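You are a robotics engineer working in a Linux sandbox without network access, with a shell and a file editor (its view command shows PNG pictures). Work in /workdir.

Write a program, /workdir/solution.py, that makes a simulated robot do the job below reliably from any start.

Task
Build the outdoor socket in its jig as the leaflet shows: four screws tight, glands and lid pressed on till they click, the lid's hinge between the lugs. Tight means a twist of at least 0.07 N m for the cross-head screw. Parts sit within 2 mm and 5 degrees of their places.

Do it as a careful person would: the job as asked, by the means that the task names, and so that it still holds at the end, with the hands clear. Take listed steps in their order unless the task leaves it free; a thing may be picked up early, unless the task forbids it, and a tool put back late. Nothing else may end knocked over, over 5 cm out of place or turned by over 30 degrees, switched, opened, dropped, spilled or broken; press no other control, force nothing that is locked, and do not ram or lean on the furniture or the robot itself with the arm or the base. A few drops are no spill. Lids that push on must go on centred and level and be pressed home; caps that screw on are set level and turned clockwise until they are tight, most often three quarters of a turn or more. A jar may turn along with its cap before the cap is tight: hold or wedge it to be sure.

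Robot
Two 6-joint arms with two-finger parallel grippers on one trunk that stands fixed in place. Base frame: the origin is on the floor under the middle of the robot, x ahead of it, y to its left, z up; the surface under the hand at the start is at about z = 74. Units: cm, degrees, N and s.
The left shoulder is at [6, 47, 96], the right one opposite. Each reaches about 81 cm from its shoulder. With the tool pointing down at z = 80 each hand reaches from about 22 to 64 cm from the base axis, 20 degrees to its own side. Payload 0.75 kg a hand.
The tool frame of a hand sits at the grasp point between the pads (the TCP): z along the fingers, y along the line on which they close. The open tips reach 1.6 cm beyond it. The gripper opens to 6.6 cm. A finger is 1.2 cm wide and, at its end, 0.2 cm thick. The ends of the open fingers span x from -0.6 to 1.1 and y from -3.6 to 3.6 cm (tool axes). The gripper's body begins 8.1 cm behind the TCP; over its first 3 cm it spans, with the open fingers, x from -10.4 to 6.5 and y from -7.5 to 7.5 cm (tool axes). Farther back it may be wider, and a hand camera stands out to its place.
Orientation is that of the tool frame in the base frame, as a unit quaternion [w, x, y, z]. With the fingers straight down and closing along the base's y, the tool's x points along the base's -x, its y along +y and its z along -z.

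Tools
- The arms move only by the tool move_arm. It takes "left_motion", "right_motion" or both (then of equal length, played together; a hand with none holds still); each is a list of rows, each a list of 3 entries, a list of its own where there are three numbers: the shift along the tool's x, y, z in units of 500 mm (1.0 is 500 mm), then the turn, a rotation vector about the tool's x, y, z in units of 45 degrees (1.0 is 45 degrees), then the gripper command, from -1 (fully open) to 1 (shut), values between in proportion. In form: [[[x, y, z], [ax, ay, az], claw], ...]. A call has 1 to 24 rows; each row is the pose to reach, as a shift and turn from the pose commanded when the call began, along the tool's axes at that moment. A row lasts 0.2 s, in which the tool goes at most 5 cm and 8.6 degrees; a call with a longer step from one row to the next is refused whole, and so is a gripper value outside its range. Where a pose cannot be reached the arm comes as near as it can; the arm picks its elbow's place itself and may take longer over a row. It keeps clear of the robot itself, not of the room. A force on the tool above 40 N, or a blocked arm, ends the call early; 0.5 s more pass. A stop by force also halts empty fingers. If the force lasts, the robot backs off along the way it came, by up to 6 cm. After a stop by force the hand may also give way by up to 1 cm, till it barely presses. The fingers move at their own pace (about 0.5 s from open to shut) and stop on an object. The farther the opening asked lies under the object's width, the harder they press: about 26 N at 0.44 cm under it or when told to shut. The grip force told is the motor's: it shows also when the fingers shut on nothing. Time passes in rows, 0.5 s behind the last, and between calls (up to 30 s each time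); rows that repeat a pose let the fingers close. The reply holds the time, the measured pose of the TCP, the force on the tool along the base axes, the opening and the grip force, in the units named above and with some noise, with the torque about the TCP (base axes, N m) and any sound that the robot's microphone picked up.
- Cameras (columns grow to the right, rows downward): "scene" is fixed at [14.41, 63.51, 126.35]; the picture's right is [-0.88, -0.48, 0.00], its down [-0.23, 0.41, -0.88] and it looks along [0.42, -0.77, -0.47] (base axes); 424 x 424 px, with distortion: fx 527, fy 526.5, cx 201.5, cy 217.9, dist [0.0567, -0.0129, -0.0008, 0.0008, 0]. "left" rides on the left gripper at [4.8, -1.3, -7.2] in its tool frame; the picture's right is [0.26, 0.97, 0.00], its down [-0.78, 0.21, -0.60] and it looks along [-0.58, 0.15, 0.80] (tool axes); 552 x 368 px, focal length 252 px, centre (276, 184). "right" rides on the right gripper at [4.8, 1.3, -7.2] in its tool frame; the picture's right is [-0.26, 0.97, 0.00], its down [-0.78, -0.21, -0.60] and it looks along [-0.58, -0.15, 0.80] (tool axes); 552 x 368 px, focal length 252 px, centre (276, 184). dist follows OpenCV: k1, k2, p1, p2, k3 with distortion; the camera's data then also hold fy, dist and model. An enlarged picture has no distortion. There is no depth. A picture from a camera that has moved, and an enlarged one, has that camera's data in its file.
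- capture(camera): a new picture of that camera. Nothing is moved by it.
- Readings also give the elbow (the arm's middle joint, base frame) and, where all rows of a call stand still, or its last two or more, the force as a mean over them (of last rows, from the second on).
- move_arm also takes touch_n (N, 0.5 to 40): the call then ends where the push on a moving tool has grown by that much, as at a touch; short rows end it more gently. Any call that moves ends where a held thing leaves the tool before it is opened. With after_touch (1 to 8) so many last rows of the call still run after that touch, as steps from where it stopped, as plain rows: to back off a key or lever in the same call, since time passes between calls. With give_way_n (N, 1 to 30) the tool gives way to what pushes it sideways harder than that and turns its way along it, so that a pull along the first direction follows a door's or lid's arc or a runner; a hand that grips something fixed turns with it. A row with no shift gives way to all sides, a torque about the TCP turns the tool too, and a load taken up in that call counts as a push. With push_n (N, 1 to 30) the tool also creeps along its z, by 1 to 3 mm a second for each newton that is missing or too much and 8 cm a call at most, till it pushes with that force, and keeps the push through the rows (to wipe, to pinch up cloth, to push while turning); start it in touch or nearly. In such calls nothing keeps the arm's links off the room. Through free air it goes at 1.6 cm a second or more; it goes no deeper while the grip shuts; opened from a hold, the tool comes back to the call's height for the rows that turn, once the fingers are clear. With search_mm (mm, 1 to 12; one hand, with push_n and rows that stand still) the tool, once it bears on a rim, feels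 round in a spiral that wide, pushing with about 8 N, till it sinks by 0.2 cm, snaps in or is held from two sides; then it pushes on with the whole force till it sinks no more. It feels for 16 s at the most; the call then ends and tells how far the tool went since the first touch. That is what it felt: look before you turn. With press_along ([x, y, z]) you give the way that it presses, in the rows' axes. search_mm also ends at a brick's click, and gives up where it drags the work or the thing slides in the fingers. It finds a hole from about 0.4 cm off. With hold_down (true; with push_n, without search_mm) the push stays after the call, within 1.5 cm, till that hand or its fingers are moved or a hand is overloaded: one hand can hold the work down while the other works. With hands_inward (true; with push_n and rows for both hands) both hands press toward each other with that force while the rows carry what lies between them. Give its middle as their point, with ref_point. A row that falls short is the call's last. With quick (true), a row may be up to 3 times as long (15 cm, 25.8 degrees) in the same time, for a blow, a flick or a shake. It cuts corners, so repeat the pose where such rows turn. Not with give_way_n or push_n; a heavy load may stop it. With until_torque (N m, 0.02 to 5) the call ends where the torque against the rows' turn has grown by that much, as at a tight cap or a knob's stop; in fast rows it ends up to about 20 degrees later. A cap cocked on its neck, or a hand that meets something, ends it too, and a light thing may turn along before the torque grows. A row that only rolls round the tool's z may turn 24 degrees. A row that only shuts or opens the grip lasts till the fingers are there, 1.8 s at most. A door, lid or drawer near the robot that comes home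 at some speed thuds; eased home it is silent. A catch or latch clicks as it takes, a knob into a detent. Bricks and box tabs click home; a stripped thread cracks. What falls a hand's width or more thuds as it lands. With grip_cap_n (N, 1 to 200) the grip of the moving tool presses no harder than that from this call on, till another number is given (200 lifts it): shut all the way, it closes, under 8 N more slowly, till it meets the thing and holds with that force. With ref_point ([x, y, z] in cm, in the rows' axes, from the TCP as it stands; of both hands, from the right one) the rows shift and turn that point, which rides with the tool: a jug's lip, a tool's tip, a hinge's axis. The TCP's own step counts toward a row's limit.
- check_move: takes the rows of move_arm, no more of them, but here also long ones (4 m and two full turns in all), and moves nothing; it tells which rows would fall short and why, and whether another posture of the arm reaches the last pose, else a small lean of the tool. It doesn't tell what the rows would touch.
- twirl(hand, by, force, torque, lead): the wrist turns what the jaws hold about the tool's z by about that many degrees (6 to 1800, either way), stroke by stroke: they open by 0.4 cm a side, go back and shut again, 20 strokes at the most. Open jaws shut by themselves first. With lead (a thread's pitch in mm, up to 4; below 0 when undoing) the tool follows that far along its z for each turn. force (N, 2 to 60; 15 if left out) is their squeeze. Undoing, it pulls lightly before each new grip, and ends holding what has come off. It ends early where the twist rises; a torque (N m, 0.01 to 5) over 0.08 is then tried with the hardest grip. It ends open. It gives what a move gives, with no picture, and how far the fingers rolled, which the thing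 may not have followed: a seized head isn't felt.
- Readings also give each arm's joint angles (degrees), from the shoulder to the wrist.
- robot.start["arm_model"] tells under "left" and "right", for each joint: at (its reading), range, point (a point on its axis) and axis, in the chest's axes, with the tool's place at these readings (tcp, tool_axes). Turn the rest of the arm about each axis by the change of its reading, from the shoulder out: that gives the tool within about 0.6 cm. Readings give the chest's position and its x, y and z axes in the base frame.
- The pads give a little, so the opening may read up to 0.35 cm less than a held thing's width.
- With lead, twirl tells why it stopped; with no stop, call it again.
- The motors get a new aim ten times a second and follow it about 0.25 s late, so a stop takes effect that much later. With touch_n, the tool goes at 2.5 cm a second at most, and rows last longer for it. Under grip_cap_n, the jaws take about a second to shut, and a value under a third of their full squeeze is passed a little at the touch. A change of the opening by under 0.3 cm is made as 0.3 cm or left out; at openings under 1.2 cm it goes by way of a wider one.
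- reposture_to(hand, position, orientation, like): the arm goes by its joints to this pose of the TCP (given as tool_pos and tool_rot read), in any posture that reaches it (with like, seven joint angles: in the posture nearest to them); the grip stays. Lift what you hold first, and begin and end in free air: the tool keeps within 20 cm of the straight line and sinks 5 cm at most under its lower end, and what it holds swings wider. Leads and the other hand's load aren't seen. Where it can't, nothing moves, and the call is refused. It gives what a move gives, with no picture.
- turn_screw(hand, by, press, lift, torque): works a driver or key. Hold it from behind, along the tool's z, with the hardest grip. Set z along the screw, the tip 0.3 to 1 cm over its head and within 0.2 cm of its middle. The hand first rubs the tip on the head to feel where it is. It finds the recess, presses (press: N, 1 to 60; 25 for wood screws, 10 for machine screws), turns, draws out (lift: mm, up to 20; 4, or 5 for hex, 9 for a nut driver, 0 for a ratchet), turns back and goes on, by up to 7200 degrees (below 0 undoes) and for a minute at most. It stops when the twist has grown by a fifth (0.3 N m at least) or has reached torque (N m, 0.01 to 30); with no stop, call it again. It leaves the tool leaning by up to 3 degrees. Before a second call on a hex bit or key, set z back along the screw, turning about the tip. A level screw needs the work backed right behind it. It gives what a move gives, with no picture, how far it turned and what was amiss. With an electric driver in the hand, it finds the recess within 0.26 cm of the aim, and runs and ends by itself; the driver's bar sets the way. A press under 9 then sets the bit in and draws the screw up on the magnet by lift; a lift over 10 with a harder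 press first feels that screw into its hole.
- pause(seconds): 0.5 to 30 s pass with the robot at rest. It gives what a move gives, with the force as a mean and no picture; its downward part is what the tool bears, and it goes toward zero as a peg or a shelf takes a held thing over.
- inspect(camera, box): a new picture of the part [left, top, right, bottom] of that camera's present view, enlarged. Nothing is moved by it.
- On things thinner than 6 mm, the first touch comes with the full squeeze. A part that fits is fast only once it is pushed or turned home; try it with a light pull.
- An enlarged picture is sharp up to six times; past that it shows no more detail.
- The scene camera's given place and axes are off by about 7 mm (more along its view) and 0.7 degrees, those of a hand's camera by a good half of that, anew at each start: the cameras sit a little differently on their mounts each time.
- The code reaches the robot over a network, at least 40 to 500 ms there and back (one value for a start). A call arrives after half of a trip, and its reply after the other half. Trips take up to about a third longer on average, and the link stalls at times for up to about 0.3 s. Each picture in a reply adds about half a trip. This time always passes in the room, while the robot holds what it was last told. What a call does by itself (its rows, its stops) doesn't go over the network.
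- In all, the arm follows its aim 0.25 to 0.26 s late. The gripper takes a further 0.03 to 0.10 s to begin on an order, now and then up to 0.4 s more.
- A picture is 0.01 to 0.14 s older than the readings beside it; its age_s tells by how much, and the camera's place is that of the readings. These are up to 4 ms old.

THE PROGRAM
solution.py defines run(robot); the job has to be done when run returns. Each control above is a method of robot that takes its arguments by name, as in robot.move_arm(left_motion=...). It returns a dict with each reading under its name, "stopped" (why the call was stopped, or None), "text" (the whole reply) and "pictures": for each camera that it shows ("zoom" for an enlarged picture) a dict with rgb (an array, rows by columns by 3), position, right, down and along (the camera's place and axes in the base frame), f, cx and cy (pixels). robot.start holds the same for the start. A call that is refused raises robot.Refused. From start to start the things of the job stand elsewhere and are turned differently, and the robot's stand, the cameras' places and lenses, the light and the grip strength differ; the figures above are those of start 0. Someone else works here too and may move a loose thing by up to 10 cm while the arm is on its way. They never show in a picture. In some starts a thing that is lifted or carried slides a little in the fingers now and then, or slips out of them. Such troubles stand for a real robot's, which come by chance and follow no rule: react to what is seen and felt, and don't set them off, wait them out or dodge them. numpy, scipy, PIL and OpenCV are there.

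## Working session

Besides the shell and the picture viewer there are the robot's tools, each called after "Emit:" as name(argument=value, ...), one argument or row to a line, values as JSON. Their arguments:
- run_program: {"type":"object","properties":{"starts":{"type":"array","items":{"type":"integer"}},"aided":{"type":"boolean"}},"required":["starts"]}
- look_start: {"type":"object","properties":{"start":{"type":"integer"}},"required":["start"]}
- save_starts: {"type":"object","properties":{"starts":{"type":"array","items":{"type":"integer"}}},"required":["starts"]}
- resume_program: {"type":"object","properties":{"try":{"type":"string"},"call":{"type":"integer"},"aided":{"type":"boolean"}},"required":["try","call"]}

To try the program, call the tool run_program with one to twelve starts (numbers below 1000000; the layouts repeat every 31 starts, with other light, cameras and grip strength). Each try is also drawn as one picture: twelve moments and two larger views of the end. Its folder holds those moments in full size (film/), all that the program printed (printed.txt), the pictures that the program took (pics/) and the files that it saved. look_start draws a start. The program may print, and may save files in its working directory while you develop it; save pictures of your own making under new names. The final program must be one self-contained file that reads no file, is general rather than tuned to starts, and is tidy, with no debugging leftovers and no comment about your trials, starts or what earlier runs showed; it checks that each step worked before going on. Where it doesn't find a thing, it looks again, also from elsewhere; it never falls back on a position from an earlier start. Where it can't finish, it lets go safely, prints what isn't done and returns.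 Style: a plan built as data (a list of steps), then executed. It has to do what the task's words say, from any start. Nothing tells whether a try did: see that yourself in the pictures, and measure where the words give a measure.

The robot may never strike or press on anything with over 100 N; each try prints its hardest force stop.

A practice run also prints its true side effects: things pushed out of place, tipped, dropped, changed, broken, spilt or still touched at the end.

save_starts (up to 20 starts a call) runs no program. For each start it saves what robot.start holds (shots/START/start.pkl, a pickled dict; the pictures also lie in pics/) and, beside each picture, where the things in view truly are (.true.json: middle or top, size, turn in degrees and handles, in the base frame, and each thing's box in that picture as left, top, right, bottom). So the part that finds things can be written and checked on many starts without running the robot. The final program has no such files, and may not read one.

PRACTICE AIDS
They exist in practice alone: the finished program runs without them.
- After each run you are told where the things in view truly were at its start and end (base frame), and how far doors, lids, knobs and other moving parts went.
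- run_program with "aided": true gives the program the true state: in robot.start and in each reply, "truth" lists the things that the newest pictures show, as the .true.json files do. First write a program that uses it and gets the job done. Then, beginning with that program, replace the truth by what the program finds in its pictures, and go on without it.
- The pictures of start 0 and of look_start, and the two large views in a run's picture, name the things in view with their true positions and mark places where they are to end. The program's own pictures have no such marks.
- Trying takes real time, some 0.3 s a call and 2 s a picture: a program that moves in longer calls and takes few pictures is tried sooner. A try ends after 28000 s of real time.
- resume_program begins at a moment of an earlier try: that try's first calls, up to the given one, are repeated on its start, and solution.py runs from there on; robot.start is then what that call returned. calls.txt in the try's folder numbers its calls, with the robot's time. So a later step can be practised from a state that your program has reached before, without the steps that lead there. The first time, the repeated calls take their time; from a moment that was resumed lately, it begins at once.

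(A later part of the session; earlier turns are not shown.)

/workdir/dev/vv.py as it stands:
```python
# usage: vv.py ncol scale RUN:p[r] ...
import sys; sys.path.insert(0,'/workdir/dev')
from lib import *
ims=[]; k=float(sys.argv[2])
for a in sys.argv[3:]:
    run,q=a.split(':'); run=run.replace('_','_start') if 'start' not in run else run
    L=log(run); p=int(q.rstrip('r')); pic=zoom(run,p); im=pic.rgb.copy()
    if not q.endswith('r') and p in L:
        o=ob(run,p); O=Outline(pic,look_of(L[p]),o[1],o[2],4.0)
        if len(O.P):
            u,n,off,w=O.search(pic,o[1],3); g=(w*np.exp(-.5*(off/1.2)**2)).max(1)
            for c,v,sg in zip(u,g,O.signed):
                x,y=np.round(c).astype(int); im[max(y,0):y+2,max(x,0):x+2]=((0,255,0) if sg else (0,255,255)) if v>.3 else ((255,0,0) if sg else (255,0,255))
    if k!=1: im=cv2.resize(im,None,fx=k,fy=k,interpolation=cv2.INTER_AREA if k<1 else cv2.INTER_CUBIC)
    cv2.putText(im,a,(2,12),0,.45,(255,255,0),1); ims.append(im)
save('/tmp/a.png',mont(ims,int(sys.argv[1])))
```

```bash
cd /workdir; cat src/50_arm.py src/10_geom.py
```

```text
# ---------------------------------------------------------------- the arms

class Trouble(Exception):
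    """A step did not go as it should."""


class Slipped(Trouble):
    """What the hand held has left it."""


OPEN = 6.6
TIP = np.array([0.375, 0, 1.6])          # between the fingers' ends, in the tool's frame
TOOL_AXES = np.array([[0.0, 0, 1], [0, 1, 0], [-1, 0, 0]])
# Joints: heading, upper arm's pitch, elbow's bend, forearm's roll, wrist's pitch, wrist's roll.
JOINT_LOW = np.array([-170, -175, 5, -175, -100, -175.0])
JOINT_HIGH = np.array([170, -9.2, 140, 175, 121, 175.0])
MARGINS = np.array([1, 1, 3, 2, 1, 2])                       # how much room to its limits each needs
EASY = np.array([0, -60, 60, 0, 60, 0.0])
FRICTION = np.array([0.35, 0.72, 0.5, 0.15, 0.2, 0.25])      # half of each joint's dead band
SAG = np.array([0, 0.65, -0.25, 0, 0.35, 0])                 # where each rests, from its aim
STIFFNESS = np.array([125.0, 440, 390, 100, 200, 60])        # N cm per degree
# How far the readings may be off: for each joint, for the shoulder's place, and for what is left over at the tool.
ERRORS = np.array([0.7, 0.6, 0.6, 2.0, 1.6, 2.5, 0.6, 0.6, 0.2, 0.06, 0.06, 0.06, 0.25, 0.25, 0.25])


def about(axis, angle):
    c, s = math.cos(math.radians(angle)), math.sin(math.radians(angle))
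    return np.array([[[1, 0, 0], [0, c, -s], [0, s, c]], [[c, 0, s], [0, 1, 0], [-s, 0, c]],
                     [[c, -s, 0], [s, c, 0], [0, 0, 1]]][axis])


class Arm:
    """One arm, steered by its joints so that their friction and softness can be made up for.

    The hand truly lies a little off the pose that the motors read.  A Kalman filter learns the
    `errors` behind that from what its camera sees.
    """

    def __init__(self, robot, side):
        self.robot, self.side = robot, side
        self.sign = 1 if side == 'right' else -1
        model = robot.start['arm_model'][side]
        points = np.array(model['point'])
        self.shoulder = points[1] + robot.start['chest position']
        self.upper, self.fore = norm(points[3] - points[1]), norm(points[5] - points[3])
        self.hand = norm(model['tcp'] - points[5])
        self.errors, self.covariance = np.zeros(len(ERRORS)), np.diag(ERRORS ** 2)
        self.held = self.grip = self.grasped = self.lifted = None
        self.heard = ''
        self.read(robot.start)
        self.lens = Picture(robot.start['pictures'][side])
        self.camera = inv(self.reading) @ self.lens.T
        self.aim, self.sighted, self.claw = self.q.copy(), self.q, -1.0
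        self.sag, self.way = SAG.copy(), np.zeros(6)

    # ---- kinematics

    def read(self, reply):
        w, x, y, z = reply[self.side + '_tool_rot']
        self.reading = pose(reply[self.side + '_tool_pos'], Rotation.from_quat([x, y, z, w]).as_matrix())
        wrist = np.array(reply[self.side + '_joint angles'][4:]) * (self.sign, 1, self.sign)
        self.q = min(self.postures(self.reading), key=lambda q: np.abs(wrap(q[3:] - wrist)).sum())
        self.width = reply[self.side + '_grip_width']
        self.force = np.array(reply.get(self.side + '_mean force', reply[self.side + '_wrist_force']))

    @property
    def T(self):
        return self.tool(self.q)

    def links(self, q):
        """The tool's pose as it would be read, and a point on each joint's axis with the axis."""
        base = about(2, q[0])
        elbow = self.shoulder + base @ about(1, q[1])[:, 0] * self.upper
        fore = base @ about(1, q[1] + q[2])
        wrist = elbow + fore[:, 0] * self.fore
        rolled = fore @ about(0, q[3])
        hand = rolled @ about(1, q[4]) @ about(0, q[5])
        points = np.array([self.shoulder, self.shoulder, elbow, wrist, wrist, wrist])
        axes = np.array([Z, base[:, 1], base[:, 1], fore[:, 0], rolled[:, 1], hand[:, 0]])
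        return pose(wrist + hand[:, 0] * self.hand, hand @ TOOL_AXES), points, axes

    def true_links(self, q):
        T, points, axes = self.links(q + self.errors[:6])
        return pose(self.errors[6:9]) @ T @ twist(self.errors[9:]), points + self.errors[6:9], axes

    def tool(self, q):
        return self.true_links(q)[0]

    def postures(self, reading):
        """The two sets of joint angles that give a reading, whether the joints allow them or not."""
        x, y, z = reading[:3, 3] - reading[:3, 2] * self.hand - self.shoulder
        c = (x * x + y * y + z * z - self.upper ** 2 - self.fore ** 2) / (2 * self.upper * self.fore)
        bend = math.acos(min(max(c, -1), 1))
        pitch = -math.atan2(z, math.hypot(x, y)) - math.atan2(
            self.fore * math.sin(bend), self.upper + self.fore * math.cos(bend))
        arm = [math.degrees(a) for a in (math.atan2(y, x), pitch, bend)]
        W = (about(2, arm[0]) @ about(1, arm[1] + arm[2])).T @ reading[:3, :3] @ TOOL_AXES.T
        a, b, c = np.degrees([math.atan2(W[1, 0], -W[2, 0]), math.acos(min(max(W[0, 0], -1), 1)),
                              math.atan2(W[0, 1], W[0, 2])])
        return np.array([arm + [a, b, c], arm + [wrap(a + 180), -b, wrap(c + 180)]])

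    def true_postures(self, T):
        return self.postures(pose(-self.errors[6:9]) @ T @ twist(-self.errors[9:])) - self.errors[:6]

    def solve(self, T, near=EASY, spare=0.0):
        """Joint angles for a tool pose, the wrist as near to `near` as may be; None if there are none."""
        both = self.true_postures(T)
        return min(both[self.leeway(both) > spare], key=lambda q: np.abs(q - near)[3:] @ (1, 1, 0.3), default=None)

    def through(self, poses, spare=0.0):
        """Joint angles for tool poses that lie near each other, all with the wrist bent the same way; None if there are none."""
        def strain(way):
            return np.abs(way[0] - EASY)[3:] @ (1, 1, 0.3) + 100 * max(3 - self.leeway(way).min(), 0)

        ways = np.stack([self.true_postures(T) for T in poses], 1)
        good = (self.leeway(ways).min(1) > spare) & (np.abs(ways - ways[:, :1]).max((1, 2)) < 45)
        return min(ways[good], key=strain, default=None)

    @staticmethod
    def leeway(q):
        return (np.minimum(q - JOINT_LOW, JOINT_HIGH - q) / MARGINS).min(-1)

    def line(self, T, step=1.0, q=None):
        """Joint angles along the straight way to a pose."""
        path = [self.q if q is None else q]
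        start = self.tool(path[0])
        d = untwist(inv(start) @ T)
        count = int(np.ceil(max(norm(d[:3]) / step, norm(d[3:]) / (3 * step), 1e-3)))
        for k in range(1, count + 1):
            path.append(self.solve(start @ twist(d * k / count), path[-1]))
            if path[-1] is None or np.abs(path[-1] - path[-2]).max() > 40:
                raise Trouble('the %s arm cannot go straight to where it should' % self.side)
        return path[1:]

    def give(self, q, force, point):
        """How far the joints yield to a force that the tool exerts at a point of its frame."""
        T, points, axes = self.links(q)
        return np.sum(axes * np.cross(apply(T, point) - points, force), 1) / STIFFNESS

    @staticmethod
    def apart(a, b):
        return np.abs(a - b) @ (1, 1, 0.6, 0.3, 0.3, 0.2)

    def off(self, T, point=TIP):
        """From where a point of the tool would be at pose T to where it is."""
        return apply(self.T, point) - apply(T, point)

    # ---- errors of the readings

    def slopes(self, frame, q):
        """How each error shifts and turns a frame that rides with the tool, in that frame's own axes."""
        T, points, axes = self.true_links(q)
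        turns = np.vstack([axes, np.zeros((6, 3)), T[:3, :3].T])
        shifts = np.radians(np.cross(turns, frame[:3, 3] - np.vstack([points, np.tile(T[:3, 3], (9, 1))])))
        shifts[6:12] = np.vstack([np.eye(3), T[:3, :3].T])
        return np.hstack([shifts @ frame[:3, :3], turns @ frame[:3, :3]]).T

    def doubt(self, frame, q=None):
        """Covariance of the pose in which the hand will find a frame of the room."""
        H = self.slopes(frame, self.q if q is None else q)
        return H @ self.covariance @ H.T

    def age(self):
        """What is left over at the tool holds only near the posture in which it was seen."""
        kept = np.r_[np.full(9, 0.99995), np.full(6, 0.85 * math.exp(-self.apart(self.q, self.sighted) / 40))]
        self.covariance = self.covariance * np.outer(kept, kept) + np.diag((1 - kept ** 2) * ERRORS ** 2)
        self.errors, self.sighted = self.errors * kept, self.q

    def forget(self):
        self.covariance = self.covariance + np.diag(0.05 * ERRORS ** 2)

    def correct(self, seen, noise, known, loose):
        """Learns from a thing that is `seen` in the tool's frame and `known` in the room, each with its covariance.

        Gives the thing's likeliest pose.
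        """
        before, P = self.errors, self.covariance
        for _ in range(3):
            H = self.slopes(self.T @ seen, self.q)
            miss = untwist(inv(self.T @ seen) @ known) + H @ (self.errors - before)
            weight = inv(H @ P @ H.T + noise + loose)
            self.errors = before + P @ H.T @ weight @ miss
        self.covariance = P - P @ H.T @ weight @ H @ P
        print('    chi %.1f' % (miss @ weight @ miss), miss.round(2), np.sqrt(np.diag(noise)).round(2), self.errors[:9].round(1))  # DEV
        return known @ twist(-loose @ weight @ miss)

    # ---- moves

    def rows(self, aims):
        start = inv(self.links(self.aim)[0])
        steps = [untwist(start @ self.links(q)[0]) for q in aims]
        for last, d in zip(steps, steps[1:]):
            d[3:] = min(d[3:], d[3:] - 360 * unit(d[3:]), key=lambda turn: norm(turn - last[3:]))
        return {self.side + '_motion': [[(d[:3] / 50).tolist(), (d[3:] / 45).tolist(), float(self.claw)]
                                        for d in steps]}

    def allowed(self, path):
        """Whether the robot lets the arm along a path, which it is told most closely where the wrist is nearly straight."""
        length = np.cumsum([1 + 40 / (abs(q[4]) + 4) for q in path])
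        marks = np.unique(np.searchsorted(length, np.linspace(0, length[-1], 25)[1:]))
        return 'short' not in self.robot.check_move(**self.rows([path[k] for k in marks]))['text']

    def send(self, aims, rest=1, **options):
        """Has the motors run through these joint angles.  Tells why they stopped early, if so."""
        path = [self.aim]
        for q in aims:
            for pieces in itertools.count(1):
                piece = [path[-1] + (q - path[-1]) * k / pieces for k in range(pieces + 1)]
                tools = [self.links(p)[0] for p in piece]
                steps = np.array([untwist(inv(a) @ b) for a, b in zip(tools, tools[1:])])
                if norm(steps[:, :3], axis=1).max() < 4.5 and norm(steps[:, 3:], axis=1).max() < 8:
                    break
            path += piece[1:]
        path = path[1:] + path[-1:] * rest
        for part in np.array_split(path, (len(path) + 23) // 24):
            reply = self.robot.move_arm(**self.rows(part), **options)
            self.read(reply)
            self.aim = part[-1].copy()
            self.heard += reply['text']
            if reply['stopped']:
                self.aim = self.q.copy()
            if self.held and self.width < max(self.grasped - 0.6, self.grasped / 2):
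                lost, self.held = self.held, None
                lost.T = self.T @ self.grip
                lost.lose(fallen=True)
                raise Slipped('the %s slipped out of the fingers' % lost.name)
            if reply['stopped']:
                return reply['stopped']
            if 'out of reach' in reply['text']:
                self.reset()
                raise Trouble('the %s arm fell short of a pose' % self.side)
        return None

    def reset(self):
        """Makes the pose that is commanded the one that is read."""
        x, y, z, w = Rotation.from_matrix(self.reading[:3, :3]).as_quat()
        self.aim = self.q.copy()
        with contextlib.suppress(self.robot.Refused):
            self.read(self.robot.reposture_to(hand=self.side, position=self.reading[:3, 3].tolist(),
                                              orientation=[w, x, y, z]))

    def follow(self, path, learn=0.6, rest=1, **options):
        """Runs the joints along a path, each aimed ahead by its friction and its sag."""
        start, last, aims = self.q, self.q, []
        way = np.where(np.abs(path[-1] - start) > 0.05, np.sign(path[-1] - start), 0)
        for k, q in enumerate(path):
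            moving = np.abs(q - last) > 0.25
            way = np.where(moving, np.sign(q - last), way)
            last = np.where(moving, q, last)
            aims += [p + way * FRICTION - self.sag for p in ([start, q] if k == 0 else [q])]
        stopped = self.send(aims, rest, **options)
        if not stopped:
            moved = np.abs(np.array(path) - start).max(0) > 0.3
            self.sag += learn * np.clip(self.q - path[-1], -1.5, 1.5) * moved
        self.way = way
        return stopped

    def go(self, T, step=1.0, **options):
        return self.follow(self.line(T, step), **options)

    def settle(self, T, way=-Z, point=TIP, within=0.08, depth=0.2, tries=6):
        """Comes to rest at T with every joint last turned as it will turn when going on along `way`.

        Tells whether a point of the tool got to `within` of its place across that way, and to `depth` along it.
        """
        q = self.line(T)[-1]
        back = self.line(pose(-way * 0.7) @ T, q=q)[-1] - q
        back = np.where(back < 0, -1, 1) * np.maximum(np.abs(back), 0.4)
        for attempt in range(tries):
            lead = self.line(self.tool(q + back))
            stopped = self.follow(lead + [q + back * k for k in (1, 0.65, 0.35, 0.15, 0)], learn=max(0.8 / (1 + attempt / 2), 0.3), rest=2)
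            if stopped:
                raise Trouble('the %s arm was stopped: %s' % (self.side, stopped))
            if self.near(T, way, point, within, depth):
                return True
        return False

    def near(self, T, way, point, within, depth):
        off = self.off(T, point)
        return norm(np.cross(off, way)) < within and abs(off @ way) < depth

    def feel(self, T, way, beyond, point=TIP, force=3.0, step=0.2):
        """Goes on along `way` to T and `beyond`, in steps, till it meets that force.  Gives how far short of T it is."""
        short, free = -self.off(T, point) @ way, self.force
        for left in np.arange(short - step, -beyond - step, -step):
            q = self.line(pose(-way * left) @ T)[-1]
            self.way = np.where(np.abs(q - self.q) > 0.5, np.sign(q - self.q), self.way)
            stopped = self.send([q + self.way * FRICTION - self.sag], rest=2)
            short = -self.off(T, point) @ way
            print('   feel left %.2f short %.2f' % (left, short), self.off(T, point).round(2), (self.force - free).round(1))  # DEV
            if stopped or (free - self.force) @ way > force or short - left > 0.6 + force / 12:
                break
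        return short

    def wriggle(self, T, way, point, strokes, depth, tries=1):
        """Bears on toward T, beyond what the tool touches, to one side after another.  Tells whether it got to `depth` of T.

        With several `tries` for a stroke, each is aimed farther by what friction has held the tool back.
        """
        lag = np.zeros(3)
        for stroke in strokes:
            for _ in range(tries):
                aim = pose(stroke + lag) @ T
                if self.solve(aim) is not None:
                    self.go(aim, learn=0, rest=2)
                off = self.off(T, point)
                print('   wriggle', np.round(stroke, 2), lag.round(2), off.round(2), self.force.round(1))  # DEV
                if -off @ way < depth:
                    return True
                miss = np.cross(way, np.cross(stroke - off, way))
                if tries > 1 and norm(miss) > 0.08:
                    lag = np.clip(lag + np.clip(miss, -0.25, 0.25), -0.8, 0.8)
                else:
                    break
            lag = lag / 2
        return False

    def push(self, forces, point=TIP, T=None, rest=3):
        """Exerts these forces in turn at a point of the tool, which stays at T or where it is."""
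        q = self.q if T is None else self.line(T)[-1]
        loads = [self.give(q, force, point) for force in forces]
        return self.send([q - self.sag + d + np.clip(2 * d, -0.7 * FRICTION, 0.7 * FRICTION) for d in loads], rest)

    def jaws(self, opening, squeeze=200):
        """Sets the opening; 0 shuts the fingers with at most that force."""
        self.claw = float(np.clip(1 - 2 * opening / OPEN, -1, 1))
        for _ in range(4):
            before = self.width
            self.send([self.aim], rest=4, grip_cap_n=squeeze)
            if abs(self.width - opening) < 0.15 or abs(self.width - before) < 0.05:
                break
"""Builds the outdoor socket in its jig.

Lengths are in cm and angles in degrees.  Poses are 4x4 matrices.  Every part has a
frame that is parallel to the jig's once the part is in place: x toward the lugs,
y along the glands, z up.
"""
import contextlib
import copy
import functools
import itertools
import math

import cv2
import numpy as np
from scipy.spatial import ConvexHull, cKDTree
from scipy.spatial.transform import Rotation

inv = np.linalg.inv
norm = np.linalg.norm
X, Y, Z = np.eye(3)
TABLE = 74.0
BACK = 70.5          # the hands keep before this line, behind which the leaflet stands
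TRUNK = (18.5, 83.5)  # how far the robot's own body comes forward, and up
CORNERS = [(-1, -1), (-1, 1), (1, 1), (1, -1)]


# ---------------------------------------------------------------- geometry

def rot(vector):
    """Rotation matrix of a rotation vector."""
    return cv2.Rodrigues(np.radians(np.asarray(vector, float)))[0]


def rotvec(R):
    return np.degrees(Rotation.from_matrix(R[:3, :3]).as_rotvec())


def pose(p=(0, 0, 0), R=None):
    T = np.eye(4)
    T[:3, 3] = p
    if R is not None:
        T[:3, :3] = R[:3, :3]
    return T


def turned(vector):
    return pose(R=rot(vector))


def flat(x, y, z, yaw=0.0):
    return pose((x, y, z), rot(Z * yaw))


def apply(T, points):
    return np.asarray(points, float) @ T[:3, :3].T + T[:3, 3]


def unit(v):
    return v / np.maximum(norm(v, axis=-1, keepdims=True), 1e-12)


def wrap(angle, period=360.0):
    return (angle + period / 2) % period - period / 2


def yaw_of(T):
    return np.degrees(np.arctan2(T[1, 0] - T[0, 1], T[0, 0] + T[1, 1]))


def angle_between(a, b):
    return np.degrees(np.arctan2(norm(np.cross(a, b)), a @ b))


def swing(a, b):
    """The smallest rotation that takes direction a to direction b."""
    return rot(unit(np.cross(a, b)) * angle_between(a, b))


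def levelled(T, up=Z):
    """The pose T tipped about its origin till its own direction `up` is the vertical."""
    return pose(T[:3, 3], swing(T[:3, :3] @ up, Z) @ T[:3, :3])


def twist(d):
    """Pose of a six-vector: shift, then rotation vector."""
    return pose(d[:3], rot(d[3:]))


def untwist(T):
    return np.r_[T[:3, 3], rotvec(T)]


def between(A, B, t):
    return A @ twist(untwist(inv(A) @ B) * t)


def pointing(yaw, lean):
    """Tool axes with the fingers down, leaning by `lean` toward the heading `yaw`."""
    return rot(Z * yaw) @ rot(-Y * lean) @ np.diag([-1.0, 1.0, -1.0])
```

```bash
cd /workdir; awk '/^STEP 9/,0' runs/060_start16/dev.txt | grep -v chi | cut -c1-210 | grep -v 'settle\|jaws\|feel left' | head -120
```

```text
STEP 9 set the insert on the gasket
[475] plan ('insert', (False,), 'right', 29, array([-0.11, -0.4 ,  0.85]), 'n', array([29.03, -8.9 ]), -105, array([-0.24,  0.42, -0.87]), False)
  [480 p129] r sees insert 0.85 n529 reach 1.3 d [ 0.2   0.06 -0.06] [ 0.1 -0.1 -0.1]
  [482 p130] r sees insert 0.85 n729 reach 0.3 d [-0.02  0.03  0.03] [ 0.1 -0.   0.1]
  [484 p131] r sees insert 0.85 n626 reach 0.3 d [ 0.03  0.   -0.01] [-0.1  0.1  0.1]
  [486 p132] r sees insert 0.85 n709 reach 0.3 d [-0.02 -0.   -0.  ] [ 0.  0. -0.]
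[493] pick (True, 4.45, array([-0.01, -0.01, -0.02, -0.04,  0.08,  0.25]))
  [497] STOPPED stopped in row 8 (right hand): the held thing left the tool; the commanded pose is now the measured one
  [497]  heard: thud
TROUBLE in 9 set the insert on the gasket : the insert slipped out of the fingers
  [502 p134] r sees insert 0.66 n506 reach 2.3 d [ 1.15  2.35 -2.29] [ 1.6 -4.2 -0.1]
  [502 p134] r sees insert 0.27 n548 reach 2.3 d [0.42 1.17 0.36] [ 1.  -0.  -4.7]
  [502 p134] r sees insert 0.26 n561 reach 2.3 d [1.   1.32 0.48] [ 4.2 -1.9  2.9]
  [502 p134] r sees insert 0.27 n238 reach 2.3 d [ 0.93  1.36 -0.79] [-3.4  2.2 -2.8]
  [502 p134] r sees insert 0.28 n552 reach 2.3 d [-0.34  0.76  0.6 ] [1.6 0.8 1.5]
  [502 p134] r sees insert 0.82 n247 reach 2.3 d [ 1.17  2.44 -0.49] [ 1.3 -4.8  5.8]
[502] plan ('insert', (False,), 'left', 0, array([-0.09, -0.  ,  1.14]), 'F', array([28.9 , -0.03]), 90, array([-0.08, -0.02, -1.  ]), False)
  [510 p135] l sees insert 0.96 n324 reach 1.3 d [-0.14  0.29 -0.02] [-0.4 -0.2  0.3]
  [512 p136] l sees insert 0.81 n373 reach 0.4 d [-0.   -0.01  0.08] [-0.  -0.1  0.1]
  [520 p137] l sees insert 0.98 n308 reach 0.3 d [ 0.04 -0.02 -0.  ] [ 0.3 -0.1 -0.1]
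[520] pick (True, 5.8, array([ 0.04,  0.13, -0.14, -0.18,  0.16, -0.06]))
  [523 p138] l sees insert 0.96 n307 reach 0.2 d [0. 0. 0.] [ 0.1  0.1 -0. ]
  [535 p139] l sees insert 0.81 n306 reach 1.1 d [ 0.07 -0.05 -0.32] [ 0.6 -4.4  0.4]
[535] plan ('insert', (False,), 'left', 0, array([-0.01, -0.01,  1.15]), 'n', array([28.93,  9.07]), 0, array([-0.04,  0.06, -1.  ]), False)
  [540 p140] l sees insert 1.00 n324 reach 1.3 d [-0.04 -0.05 -0.03] [ 1.1 -0.5  0.2]
  [542 p141] l sees insert 1.00 n374 reach 0.4 d [ 0.03  0.01 -0.02] [ 0.3 -0.4  0.1]
  [550 p142] l sees insert 0.98 n203 reach 0.3 d [-0.1   0.04 -1.04] [ 1.2 -8.6 -0. ]
[550] pick (True, 5.88, array([-0.29, -0.04,  0.95, -0.99,  8.36,  0.01]))
  [553 p143] l sees insert 0.97 n227 reach 0.2 d [-0.   -0.01 -0.02] [-0.1 -0.8 -0.1]
  [566 p144] l sees insert 1.00 n294 reach 1.1 d [ 0.1  -0.24 -0.26] [-3.  -3.2  0.1]
[566] plan ('insert', (False,), 'right', 52, array([-0.39,  0.  ,  0.8 ]), 'n', array([28.65,  0.6 ]), -60, array([-0.4 ,  0.69, -0.6 ]), False)
  [573 p145] r sees insert 0.80 n366 reach 1.3 d [ 0.14 -0.29 -0.06] [-0.5 -0.3 -0. ]
  [575 p146] r sees insert 0.77 n454 reach 0.4 d [-0.   -0.02 -0.01] [ 0.  -0.1 -0. ]
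  [577 p147] r sees insert 0.75 n460 reach 0.4 d [0.   0.01 0.01] [0. 0. 0.]
  [579 p148] r sees insert 0.78 n451 reach 0.4 d [ 0.01  0.01 -0.01] [ 0.  -0.1  0. ]
  [586 p149] r sees insert 0.74 n361 reach 0.3 d [-0.16  0.13 -0.07] [-0.3  0.2  2.9]
[586] pick (True, 5.91, array([-0.3 ,  0.03,  0.  , -0.03,  1.  , -3.51]))
  [590 p150] r sees insert 0.83 n371 reach 0.2 d [-0.04 -0.   -0.01] [0.  0.4 0.1]
  [604 p151] r sees insert 0.91 n468 reach 1.1 d [ 0.07 -0.08 -0.15] [3.  1.5 1. ]
[604] plan ('insert', (False,), 'left', 44, array([-0.  ,  0.  ,  0.75]), 'F', array([34.97, -0.1 ]), 75, array([-0.06, -0.69, -0.72]), False)
  [611 p152] l sees insert 0.90 n610 reach 1.4 d [-0.08  0.35 -0.13] [0.5 0.1 0.6]
  [613 p153] l sees insert 0.88 n705 reach 0.5 d [ 0.03 -0.01  0.  ] [ 0.1  0.2 -0.1]
  [615 p154] l sees insert 0.90 n725 reach 0.5 d [0.   0.   0.01] [-0.1 -0.1  0. ]
[619] pick (False, 5.74, None)
[619] plan ('insert', (False,), 'left', 52, array([0.  , 0.  , 0.75]), 'F', array([34.97, -0.1 ]), 75, array([-0.07, -0.79, -0.62]), False)
  [623 p155] l sees insert 0.11 n583 reach 1.4 d [ 1.   -1.15  0.39] [-1.3 -0.6 -2.4]
[623] pick (False, 5.74, None)
  [629 p157] l sees insert 0.22 n431 reach 2.3 d [0.05 1.43 0.28] [-0.7  0.5 -2.9]
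  [629 p157] l sees insert 0.85 n365 reach 2.3 d [ 0.22 -0.83 -0.22] [-16.7  81.2  -4.6]
  [629 p157] l sees insert 0.85 n367 reach 2.3 d [-0.51 -0.76 -0.22] [-36.8 -74.1   0. ]
  [629 p157] l sees insert 0.85 n366 reach 2.3 d [-0.02  0.39 -0.28] [-137.1   17.8   -1.2]
  [629 p157] l sees insert 0.85 n367 reach 2.3 d [-0.16 -0.93 -0.22] [ 3.7 -0.4 -2.8]
  [629 p157] l sees insert 0.32 n221 reach 2.3 d [0.26 1.27 1.84] [-0.2 -0.   3.2]
[629] plan ('insert', (False,), 'left', 8, array([0.  , 0.  , 0.75]), 'F', array([34.95, -0.09]), 60, array([ 0.  , -0.14, -0.99]), False)
  [634 p158] l sees insert 0.97 n492 reach 1.4 d [-0.19 -0.16 -0.43] [-0.2  1.7  0.2]
  [636 p159] l sees insert 0.93 n591 reach 0.5 d [-0.01  0.02 -0.01] [0.  0.1 0.1]
  [642 p160] l sees insert 0.90 n516 reach 0.3 d [-0.02  0.   -0.  ] [-0.3  0.  -0.9]
[642] pick (True, 4.42, array([-0.03, -0.03,  0.07, -1.08, -0.19, -0.67]))
  [645] STOPPED stopped in row 16 (left hand): the held thing left the tool; the commanded pose is now the measured one
TROUBLE in 9 set the insert on the gasket : the insert slipped out of the fingers
  [649 p161] l sees jig 0.62 n1102 reach 0.5 d [-0.04  0.16  0.01] [ 0.4  0.1 -0.1]
  [651 p163] l sees insert 0.76 n502 reach 2.3 d [-2.75 -0.6  -2.17] [-0.   4.5 -2.9]
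  [651 p163] l sees insert 0.35 n529 reach 2.3 d [-1.97 -0.16  0.21] [-1.6 -1.3  4.8]
  [651 p163] l sees insert 0.27 n501 reach 2.3 d [-2.83 -0.43 -1.19] [-3.  -1.4 -2.9]
  [651 p163] l sees insert 0.38 n209 reach 2.3 d [-3.78 -0.43 -2.4 ] [-3.5 -0.5 -3.9]
  [651 p163] l sees insert 0.35 n553 reach 2.3 d [-1.68 -0.12  0.75] [-1.7  0.1 -1.7]
  [651 p163] l sees insert 0.94 n256 reach 2.3 d [-2.92 -0.6  -0.38] [-0.1  4.5 -2.8]
[651] plan ('insert', (False,), 'right', 29, array([-0.  , -0.  ,  0.75]), 'F', array([29. , -9.1]), 90, array([-0.08, -0.48, -0.87]), False)
  [659 p164] r sees insert 0.76 n594 reach 1.3 d [-0.16 -0.04 -0.  ] [ -1.8  -1.3 -82.6]
[659] pick (False, 5.8, None)
[659] plan ('insert', (False,), 'right', 29, array([-0.01, -0.36,  0.85]), 'n', array([29.09, -8.95]), -150, array([-0.27,  0.41, -0.87]), False)
  [664 p165] r sees insert 0.66 n652 reach 1.3 d [-0.02  0.04 -0.24] [ -4.3   5.6 -81.5]
[664] pick (False, 5.8, None)
[664] plan ('insert', (False,), 'right', 29, array([ 0.  , -0.  ,  0.75]), 'F', array([50.62, -4.95]), 0, array([ 0.48,  0.  , -0.87]), True)
  [669 p166] r sees insert 0.75 n612 reach 1.3 d [-0.03 -0.04  0.23] [ 5.1 -4.8 81.5]
[669] pick (False, 5.8, None)
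[669] plan ('insert', (False,), 'right', 29, array([-0.01, -0.36,  0.85]), 'n', array([29.09, -8.95]), -150, array([-0.27,  0.41, -0.87]), False)
  [674 p167] r sees insert 0.61 n646 reach 1.3 d [-0.01  0.   -0.26] [ -2.8   4.3 -81.6]
[674] pick (False, 5.8, None)
  [679 p169] r sees insert 0.86 n471 reach 2.3 d [-1.93  0.4  -1.95] [-4.1  5.4 -3.1]
  [679 p169] r sees insert 0.38 n339 reach 2.3 d [0.02 0.38 0.31] [ 1.5 -0.7  3.3]
  [679 p169] r sees insert 0.57 n333 reach 2.3 d [ 0.59  0.27 -4.07] [-1.7  4.1  2.4]
  [679 p169] r sees insert 0.42 n368 reach 2.3 d [-0.01  0.41  0.71] [-2.3 -1.8 -3.5]
  [679 p169] r sees insert 0.46 n355 reach 2.3 d [ 0.01  0.78 -0.43] [-82.2 -23.6  -1.8]
  [679 p169] r sees insert 0.93 n232 reach 2.3 d [-1.71  0.4  -0.29] [-0.1  3.7 -3.1]
[679] plan ('insert', (False,), 'right', 29, array([-0.  , -0.  ,  0.75]), 'F', array([50.62, -4.95]), 0, array([ 0.48,  0.08, -0.87]), True)
  [684 p170] r sees insert 0.82 n684 reach 1.3 d [-0.18 -0.18 -0.34] [10.5  2.3 81.8]
[684] pick (False, 5.8, None)
[684] plan ('insert', (False,), 'right', 29, array([-0.  , -0.35,  0.83]), 'n', array([29.03, -8.9 ]), -105, array([-0.42,  0.11, -0.9 ]), False)
  [689 p171] r sees insert 0.66 n658 reach 1.3 d [-0.09  0.05 -0.1 ] [ -6.7   1.7 -81.9]
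[689] pick (False, 5.8, None)
[689] plan ('insert', (False,), 'right', 29, array([-0.  , -0.  ,  0.75]), 'F', array([50.62, -4.95]), 0, array([ 0.48, -0.08, -0.87]), True)
  [694 p172] r sees insert 0.74 n584 reach 1.3 d [ 0.01 -0.03  0.25] [ 4.8 -5.2 81.3]
[694] pick (False, 5.8, None)
[694] plan ('insert', (False,), 'right', 29, array([-0.01, -0.36,  0.85]), 'n', array([29.09, -8.95]), -150, array([-0.27,  0.42, -0.87]), False)
  [699 p173] r sees insert 0.62 n646 reach 1.3 d [-0.01 -0.02 -0.26] [ -2.5   4.5 -81.5]
[699] pick (False, 5.8, None)
  [704 p175] r sees insert 0.87 n469 reach 2.3 d [-1.82  0.43 -1.86] [-4.3  5.3 -3.1]
  [704 p175] r sees insert 0.38 n343 reach 2.3 d [0.18 0.45 0.16] [-1.3 -0.7  3.1]
  [704 p175] r sees insert 0.57 n334 reach 2.3 d [ 0.66  0.31 -3.95] [-1.7  4.5  2.6]
  [704 p175] r sees insert 0.43 n367 reach 2.3 d [0.07 0.45 0.85] [-2.  -1.7 -3.2]
  [704 p175] r sees insert 0.43 n369 reach 2.3 d [0.01 0.86 0.88] [-82.7 -25.2  -3.3]
  [704 p175] r sees insert 0.96 n197 reach 2.3 d [-1.8   0.43 -0.24] [-0.   3.  -3.1]
[704] plan ('insert', (False,), 'right', 29, array([0.  , 0.  , 0.75]), 'F', array([50.62, -4.95]), 0, array([ 0.46,  0.17, -0.87]), True)
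  [709 p176] r sees insert 0.80 n611 reach 1.3 d [-0.29 -0.22 -0.44] [ -14.1   -4.2 -171.2]
[709] pick (False, 5.8, None)
[709] plan ('insert', (False,), 'right', 29, array([ 0.  , -0.  ,  0.75]), 'F', array([29. , -9.1]), 90, array([-0.  , -0.48, -0.87]), False)
  [713 p177] r sees insert 0.76 n620 reach 1.3 d [-0.07 -0.04  0.14] [ -1.8  -0.6 -82.4]
[713] pick (False, 5.8, None)
[713] plan ('insert', (False,), 'right', 29, array([-0.01, -0.36,  0.85]), 'n', array([29.09, -8.95]), -150, array([-0.27,  0.41, -0.87]), False)
  [718 p178] r sees insert 0.59 n639 reach 1.3 d [ 0.05  0.03 -0.31] [ -2.3   3.6 -81.8]
[718] pick (False, 5.8, None)
  [723 p180] r sees insert 0.86 n471 reach 2.3 d [-1.78  0.47 -1.84] [-4.2  4.9 -3. ]
  [723 p180] r sees insert 0.38 n342 reach 2.3 d [0.21 0.49 0.2 ] [-1.1 -0.5  3.2]
  [723 p180] r sees insert 0.45 n364 reach 2.3 d [ 0.23  0.49 -0.09] [-1.6  0.3  3.1]
  [723 p180] r sees insert 0.46 n363 reach 2.3 d [ 0.08  0.08 -0.26] [ 77.6 -27.5  -2.3]
  [723 p180] r sees insert 0.45 n359 reach 2.3 d [ 0.15  0.86 -0.36] [-82.  -23.4  -1.6]
  [723 p180] r sees insert 0.96 n198 reach 2.3 d [-1.76  0.48 -0.18] [-0.3  3.  -3.1]
[723] plan ('insert', (False,), 'right', 36, array([0.  , 0.  , 0.75]), 'F', array([50.62, -4.95]), 0, array([ 0.59,  0.  , -0.81]), True)
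  [728 p181] r sees insert 0.82 n634 reach 1.3 d [-0.27 -0.24 -0.42] [ -13.    -4.9 -171.2]
```

```bash
cd /workdir; awk '/^STEP 9/,0' runs/060_start16/dev.txt | grep -v chi | cut -c1-210 | grep -v 'settle\|jaws\|feel left' | tail -n +121 | grep -v 'reach 2.3' | head -80; export OMP_NUM_THREADS=1; python3 dev/vv.py 3 0.8 060_16:163 060_16:164 060_16:165 060_16:166 060_16:169 060_16:170
```

```text
[728] pick (False, 5.8, None)
[728] plan ('insert', (False,), 'right', 29, array([-0.  ,  0.  ,  0.75]), 'F', array([29.03, -9.1 ]), 105, array([-0.04, -0.48, -0.87]), False)
  [732 p182] r sees insert 0.78 n565 reach 1.3 d [-0.06 -0.02  0.05] [ -1.9  -0.3 -82.3]
[732] pick (False, 5.8, None)
[732] plan ('insert', (False,), 'right', 29, array([-0.01, -0.36,  0.85]), 'n', array([29.1, -3. ]), 180, array([-0.03,  0.48, -0.88]), False)
  [737 p183] r sees insert 0.62 n646 reach 1.3 d [ 0.03  0.02 -0.18] [ -3.2   3.5 -81.8]
[737] pick (False, 5.8, None)
TROUBLE in 9 set the insert on the gasket : could not get hold of the insert
[742] plan ('insert', (False,), 'right', 22, array([ 0.  , -0.  ,  0.75]), 'n', array([50.62, -4.95]), 0, array([ 0.35,  0.13, -0.93]), True)
  [746 p186] r sees insert 0.66 n671 reach 1.3 d [-0.21 -0.28 -0.48] [10.   3.1 81.6]
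[746] pick (False, 5.8, None)
[746] plan ('insert', (False,), 'right', 29, array([ 0.  , -0.35,  0.83]), 'n', array([29.07, -8.93]), -135, array([-0.3,  0.3, -0.9]), False)
  [750 p187] r sees insert 0.67 n643 reach 1.3 d [-0.15  0.07 -0.07] [ -6.2   0.6 -81.6]
[750] pick (False, 5.8, None)
[750] plan ('insert', (False,), 'right', 22, array([-0.  ,  0.  ,  0.75]), 'n', array([50.62, -4.95]), 0, array([ 0.37,  0.07, -0.93]), True)
  [754 p188] r sees insert 0.67 n658 reach 1.3 d [ 0.01 -0.01 -0.02] [ 0.2  0.  -0.2]
  [756 p189] r sees insert 0.66 n799 reach 0.4 d [-0.   -0.01  0.03] [-0.1  0.   0.1]
  [761 p190] r sees insert 0.58 n718 reach 0.3 d [-0.04 -0.   -0.02] [-0.4 -0.1 -0.1]
  [761 p190] r sees insert 0.39 n733 reach 0.8 d [ 0.16 -0.14  0.41] [-8.   3.9  6. ]
[761] pick (True, 4.84, array([ 0.07,  0.01,  0.09, -0.05, -0.04,  0.31]))
  doubt 0.12
  doubt 0.12
  doubt 0.12
  doubt 0.12
  [765 p191] r sees insert 0.63 n713 reach 0.2 d [ 0.03  0.01 -0.03] [ 0.5  0.3 -0. ]
  [765 p191] r sees insert 0.44 n737 reach 0.8 d [-0.08 -0.09  0.32] [-8.4 -3.2 -5.6]
  [766 p192] r sees jig 0.70 n678 reach 0.4 d [ 0.19 -0.07  0.22] [-0.3 -0.   0.1]
  line up [-0.18 -0.15  0.75] [ 0.7  1.1 -0.5]
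  [771 p193] r sees insert 0.62 n716 reach 0.2 d [-0.   -0.   -0.01] [0.2 0.3 0.1]
  [771 p193] r sees insert 0.49 n741 reach 0.8 d [-0.01 -0.05  0.27] [-4.5 -5.2 -2.8]
  [772 p194] r sees jig 0.71 n635 reach 0.2 d [0.04 0.01 0.  ] [-0.  -0.   0.2]
  line up [-0.01  0.04  0.2 ] [0.3 0.1 0. ]
  [773 p195] r sees insert 0.62 n715 reach 0.2 d [-0.    0.   -0.01] [0.1 0.2 0.1]
  [773 p195] r sees insert 0.51 n737 reach 0.8 d [ 0.01 -0.05  0.26] [-3.6 -5.4 -2.3]
  [774 p196] r sees jig 0.71 n644 reach 0.1 d [0.02 0.03 0.05] [-0.  -0.   0.1]
  line up [-0.03  0.02  2.67] [0.3 0.3 0.1]
  [781 p197] r sees insert 0.53 n714 reach 0.2 d [-0.01  0.    0.01] [-0.1 -0.1 -0. ]
  [781 p197] r sees insert 0.40 n747 reach 0.8 d [-0.09 -0.09  0.34] [-7.7 -4.3 -5.1]
  [782 p198] r sees jig 0.62 n590 reach 0.2 d [ 0.02 -0.06 -0.01] [ 0.1 -0.  -0.4]
  line up [ 0.13 -0.03  0.02] [-0.  -0.   0.2]
  [787 p199] r sees insert 0.53 n715 reach 0.2 d [-0.02  0.   -0.01] [ 0.   0.3 -0.1]
  [787 p199] r sees insert 0.38 n742 reach 0.8 d [-0.16  0.11  0.45] [ 7.9 -4.8  5.3]
  [788 p200] r sees jig 0.63 n598 reach 0.1 d [0.04 0.01 0.05] [ 0.2 -0.2 -0.1]
  line up [-0.07  0.01  0.08] [-0.2  0.3 -0.1]
  [796 p201] r sees jig 0.75 n673 reach 0.2 d [ 0.01 -0.05 -0.01] [-0.  -0.3 -0.2]
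  [797 p202] r sees insert 0.67 n783 reach 0.6 d [-0.07  0.03  0.53] [  0.  -11.4   1.4]
  misfit insert [ -0.07   0.03   0.53   0.01 -11.37   1.39]
TROUBLE in 9 set the insert on the gasket : the insert does not sit right
MARK end call 797 clock 1370.1
```

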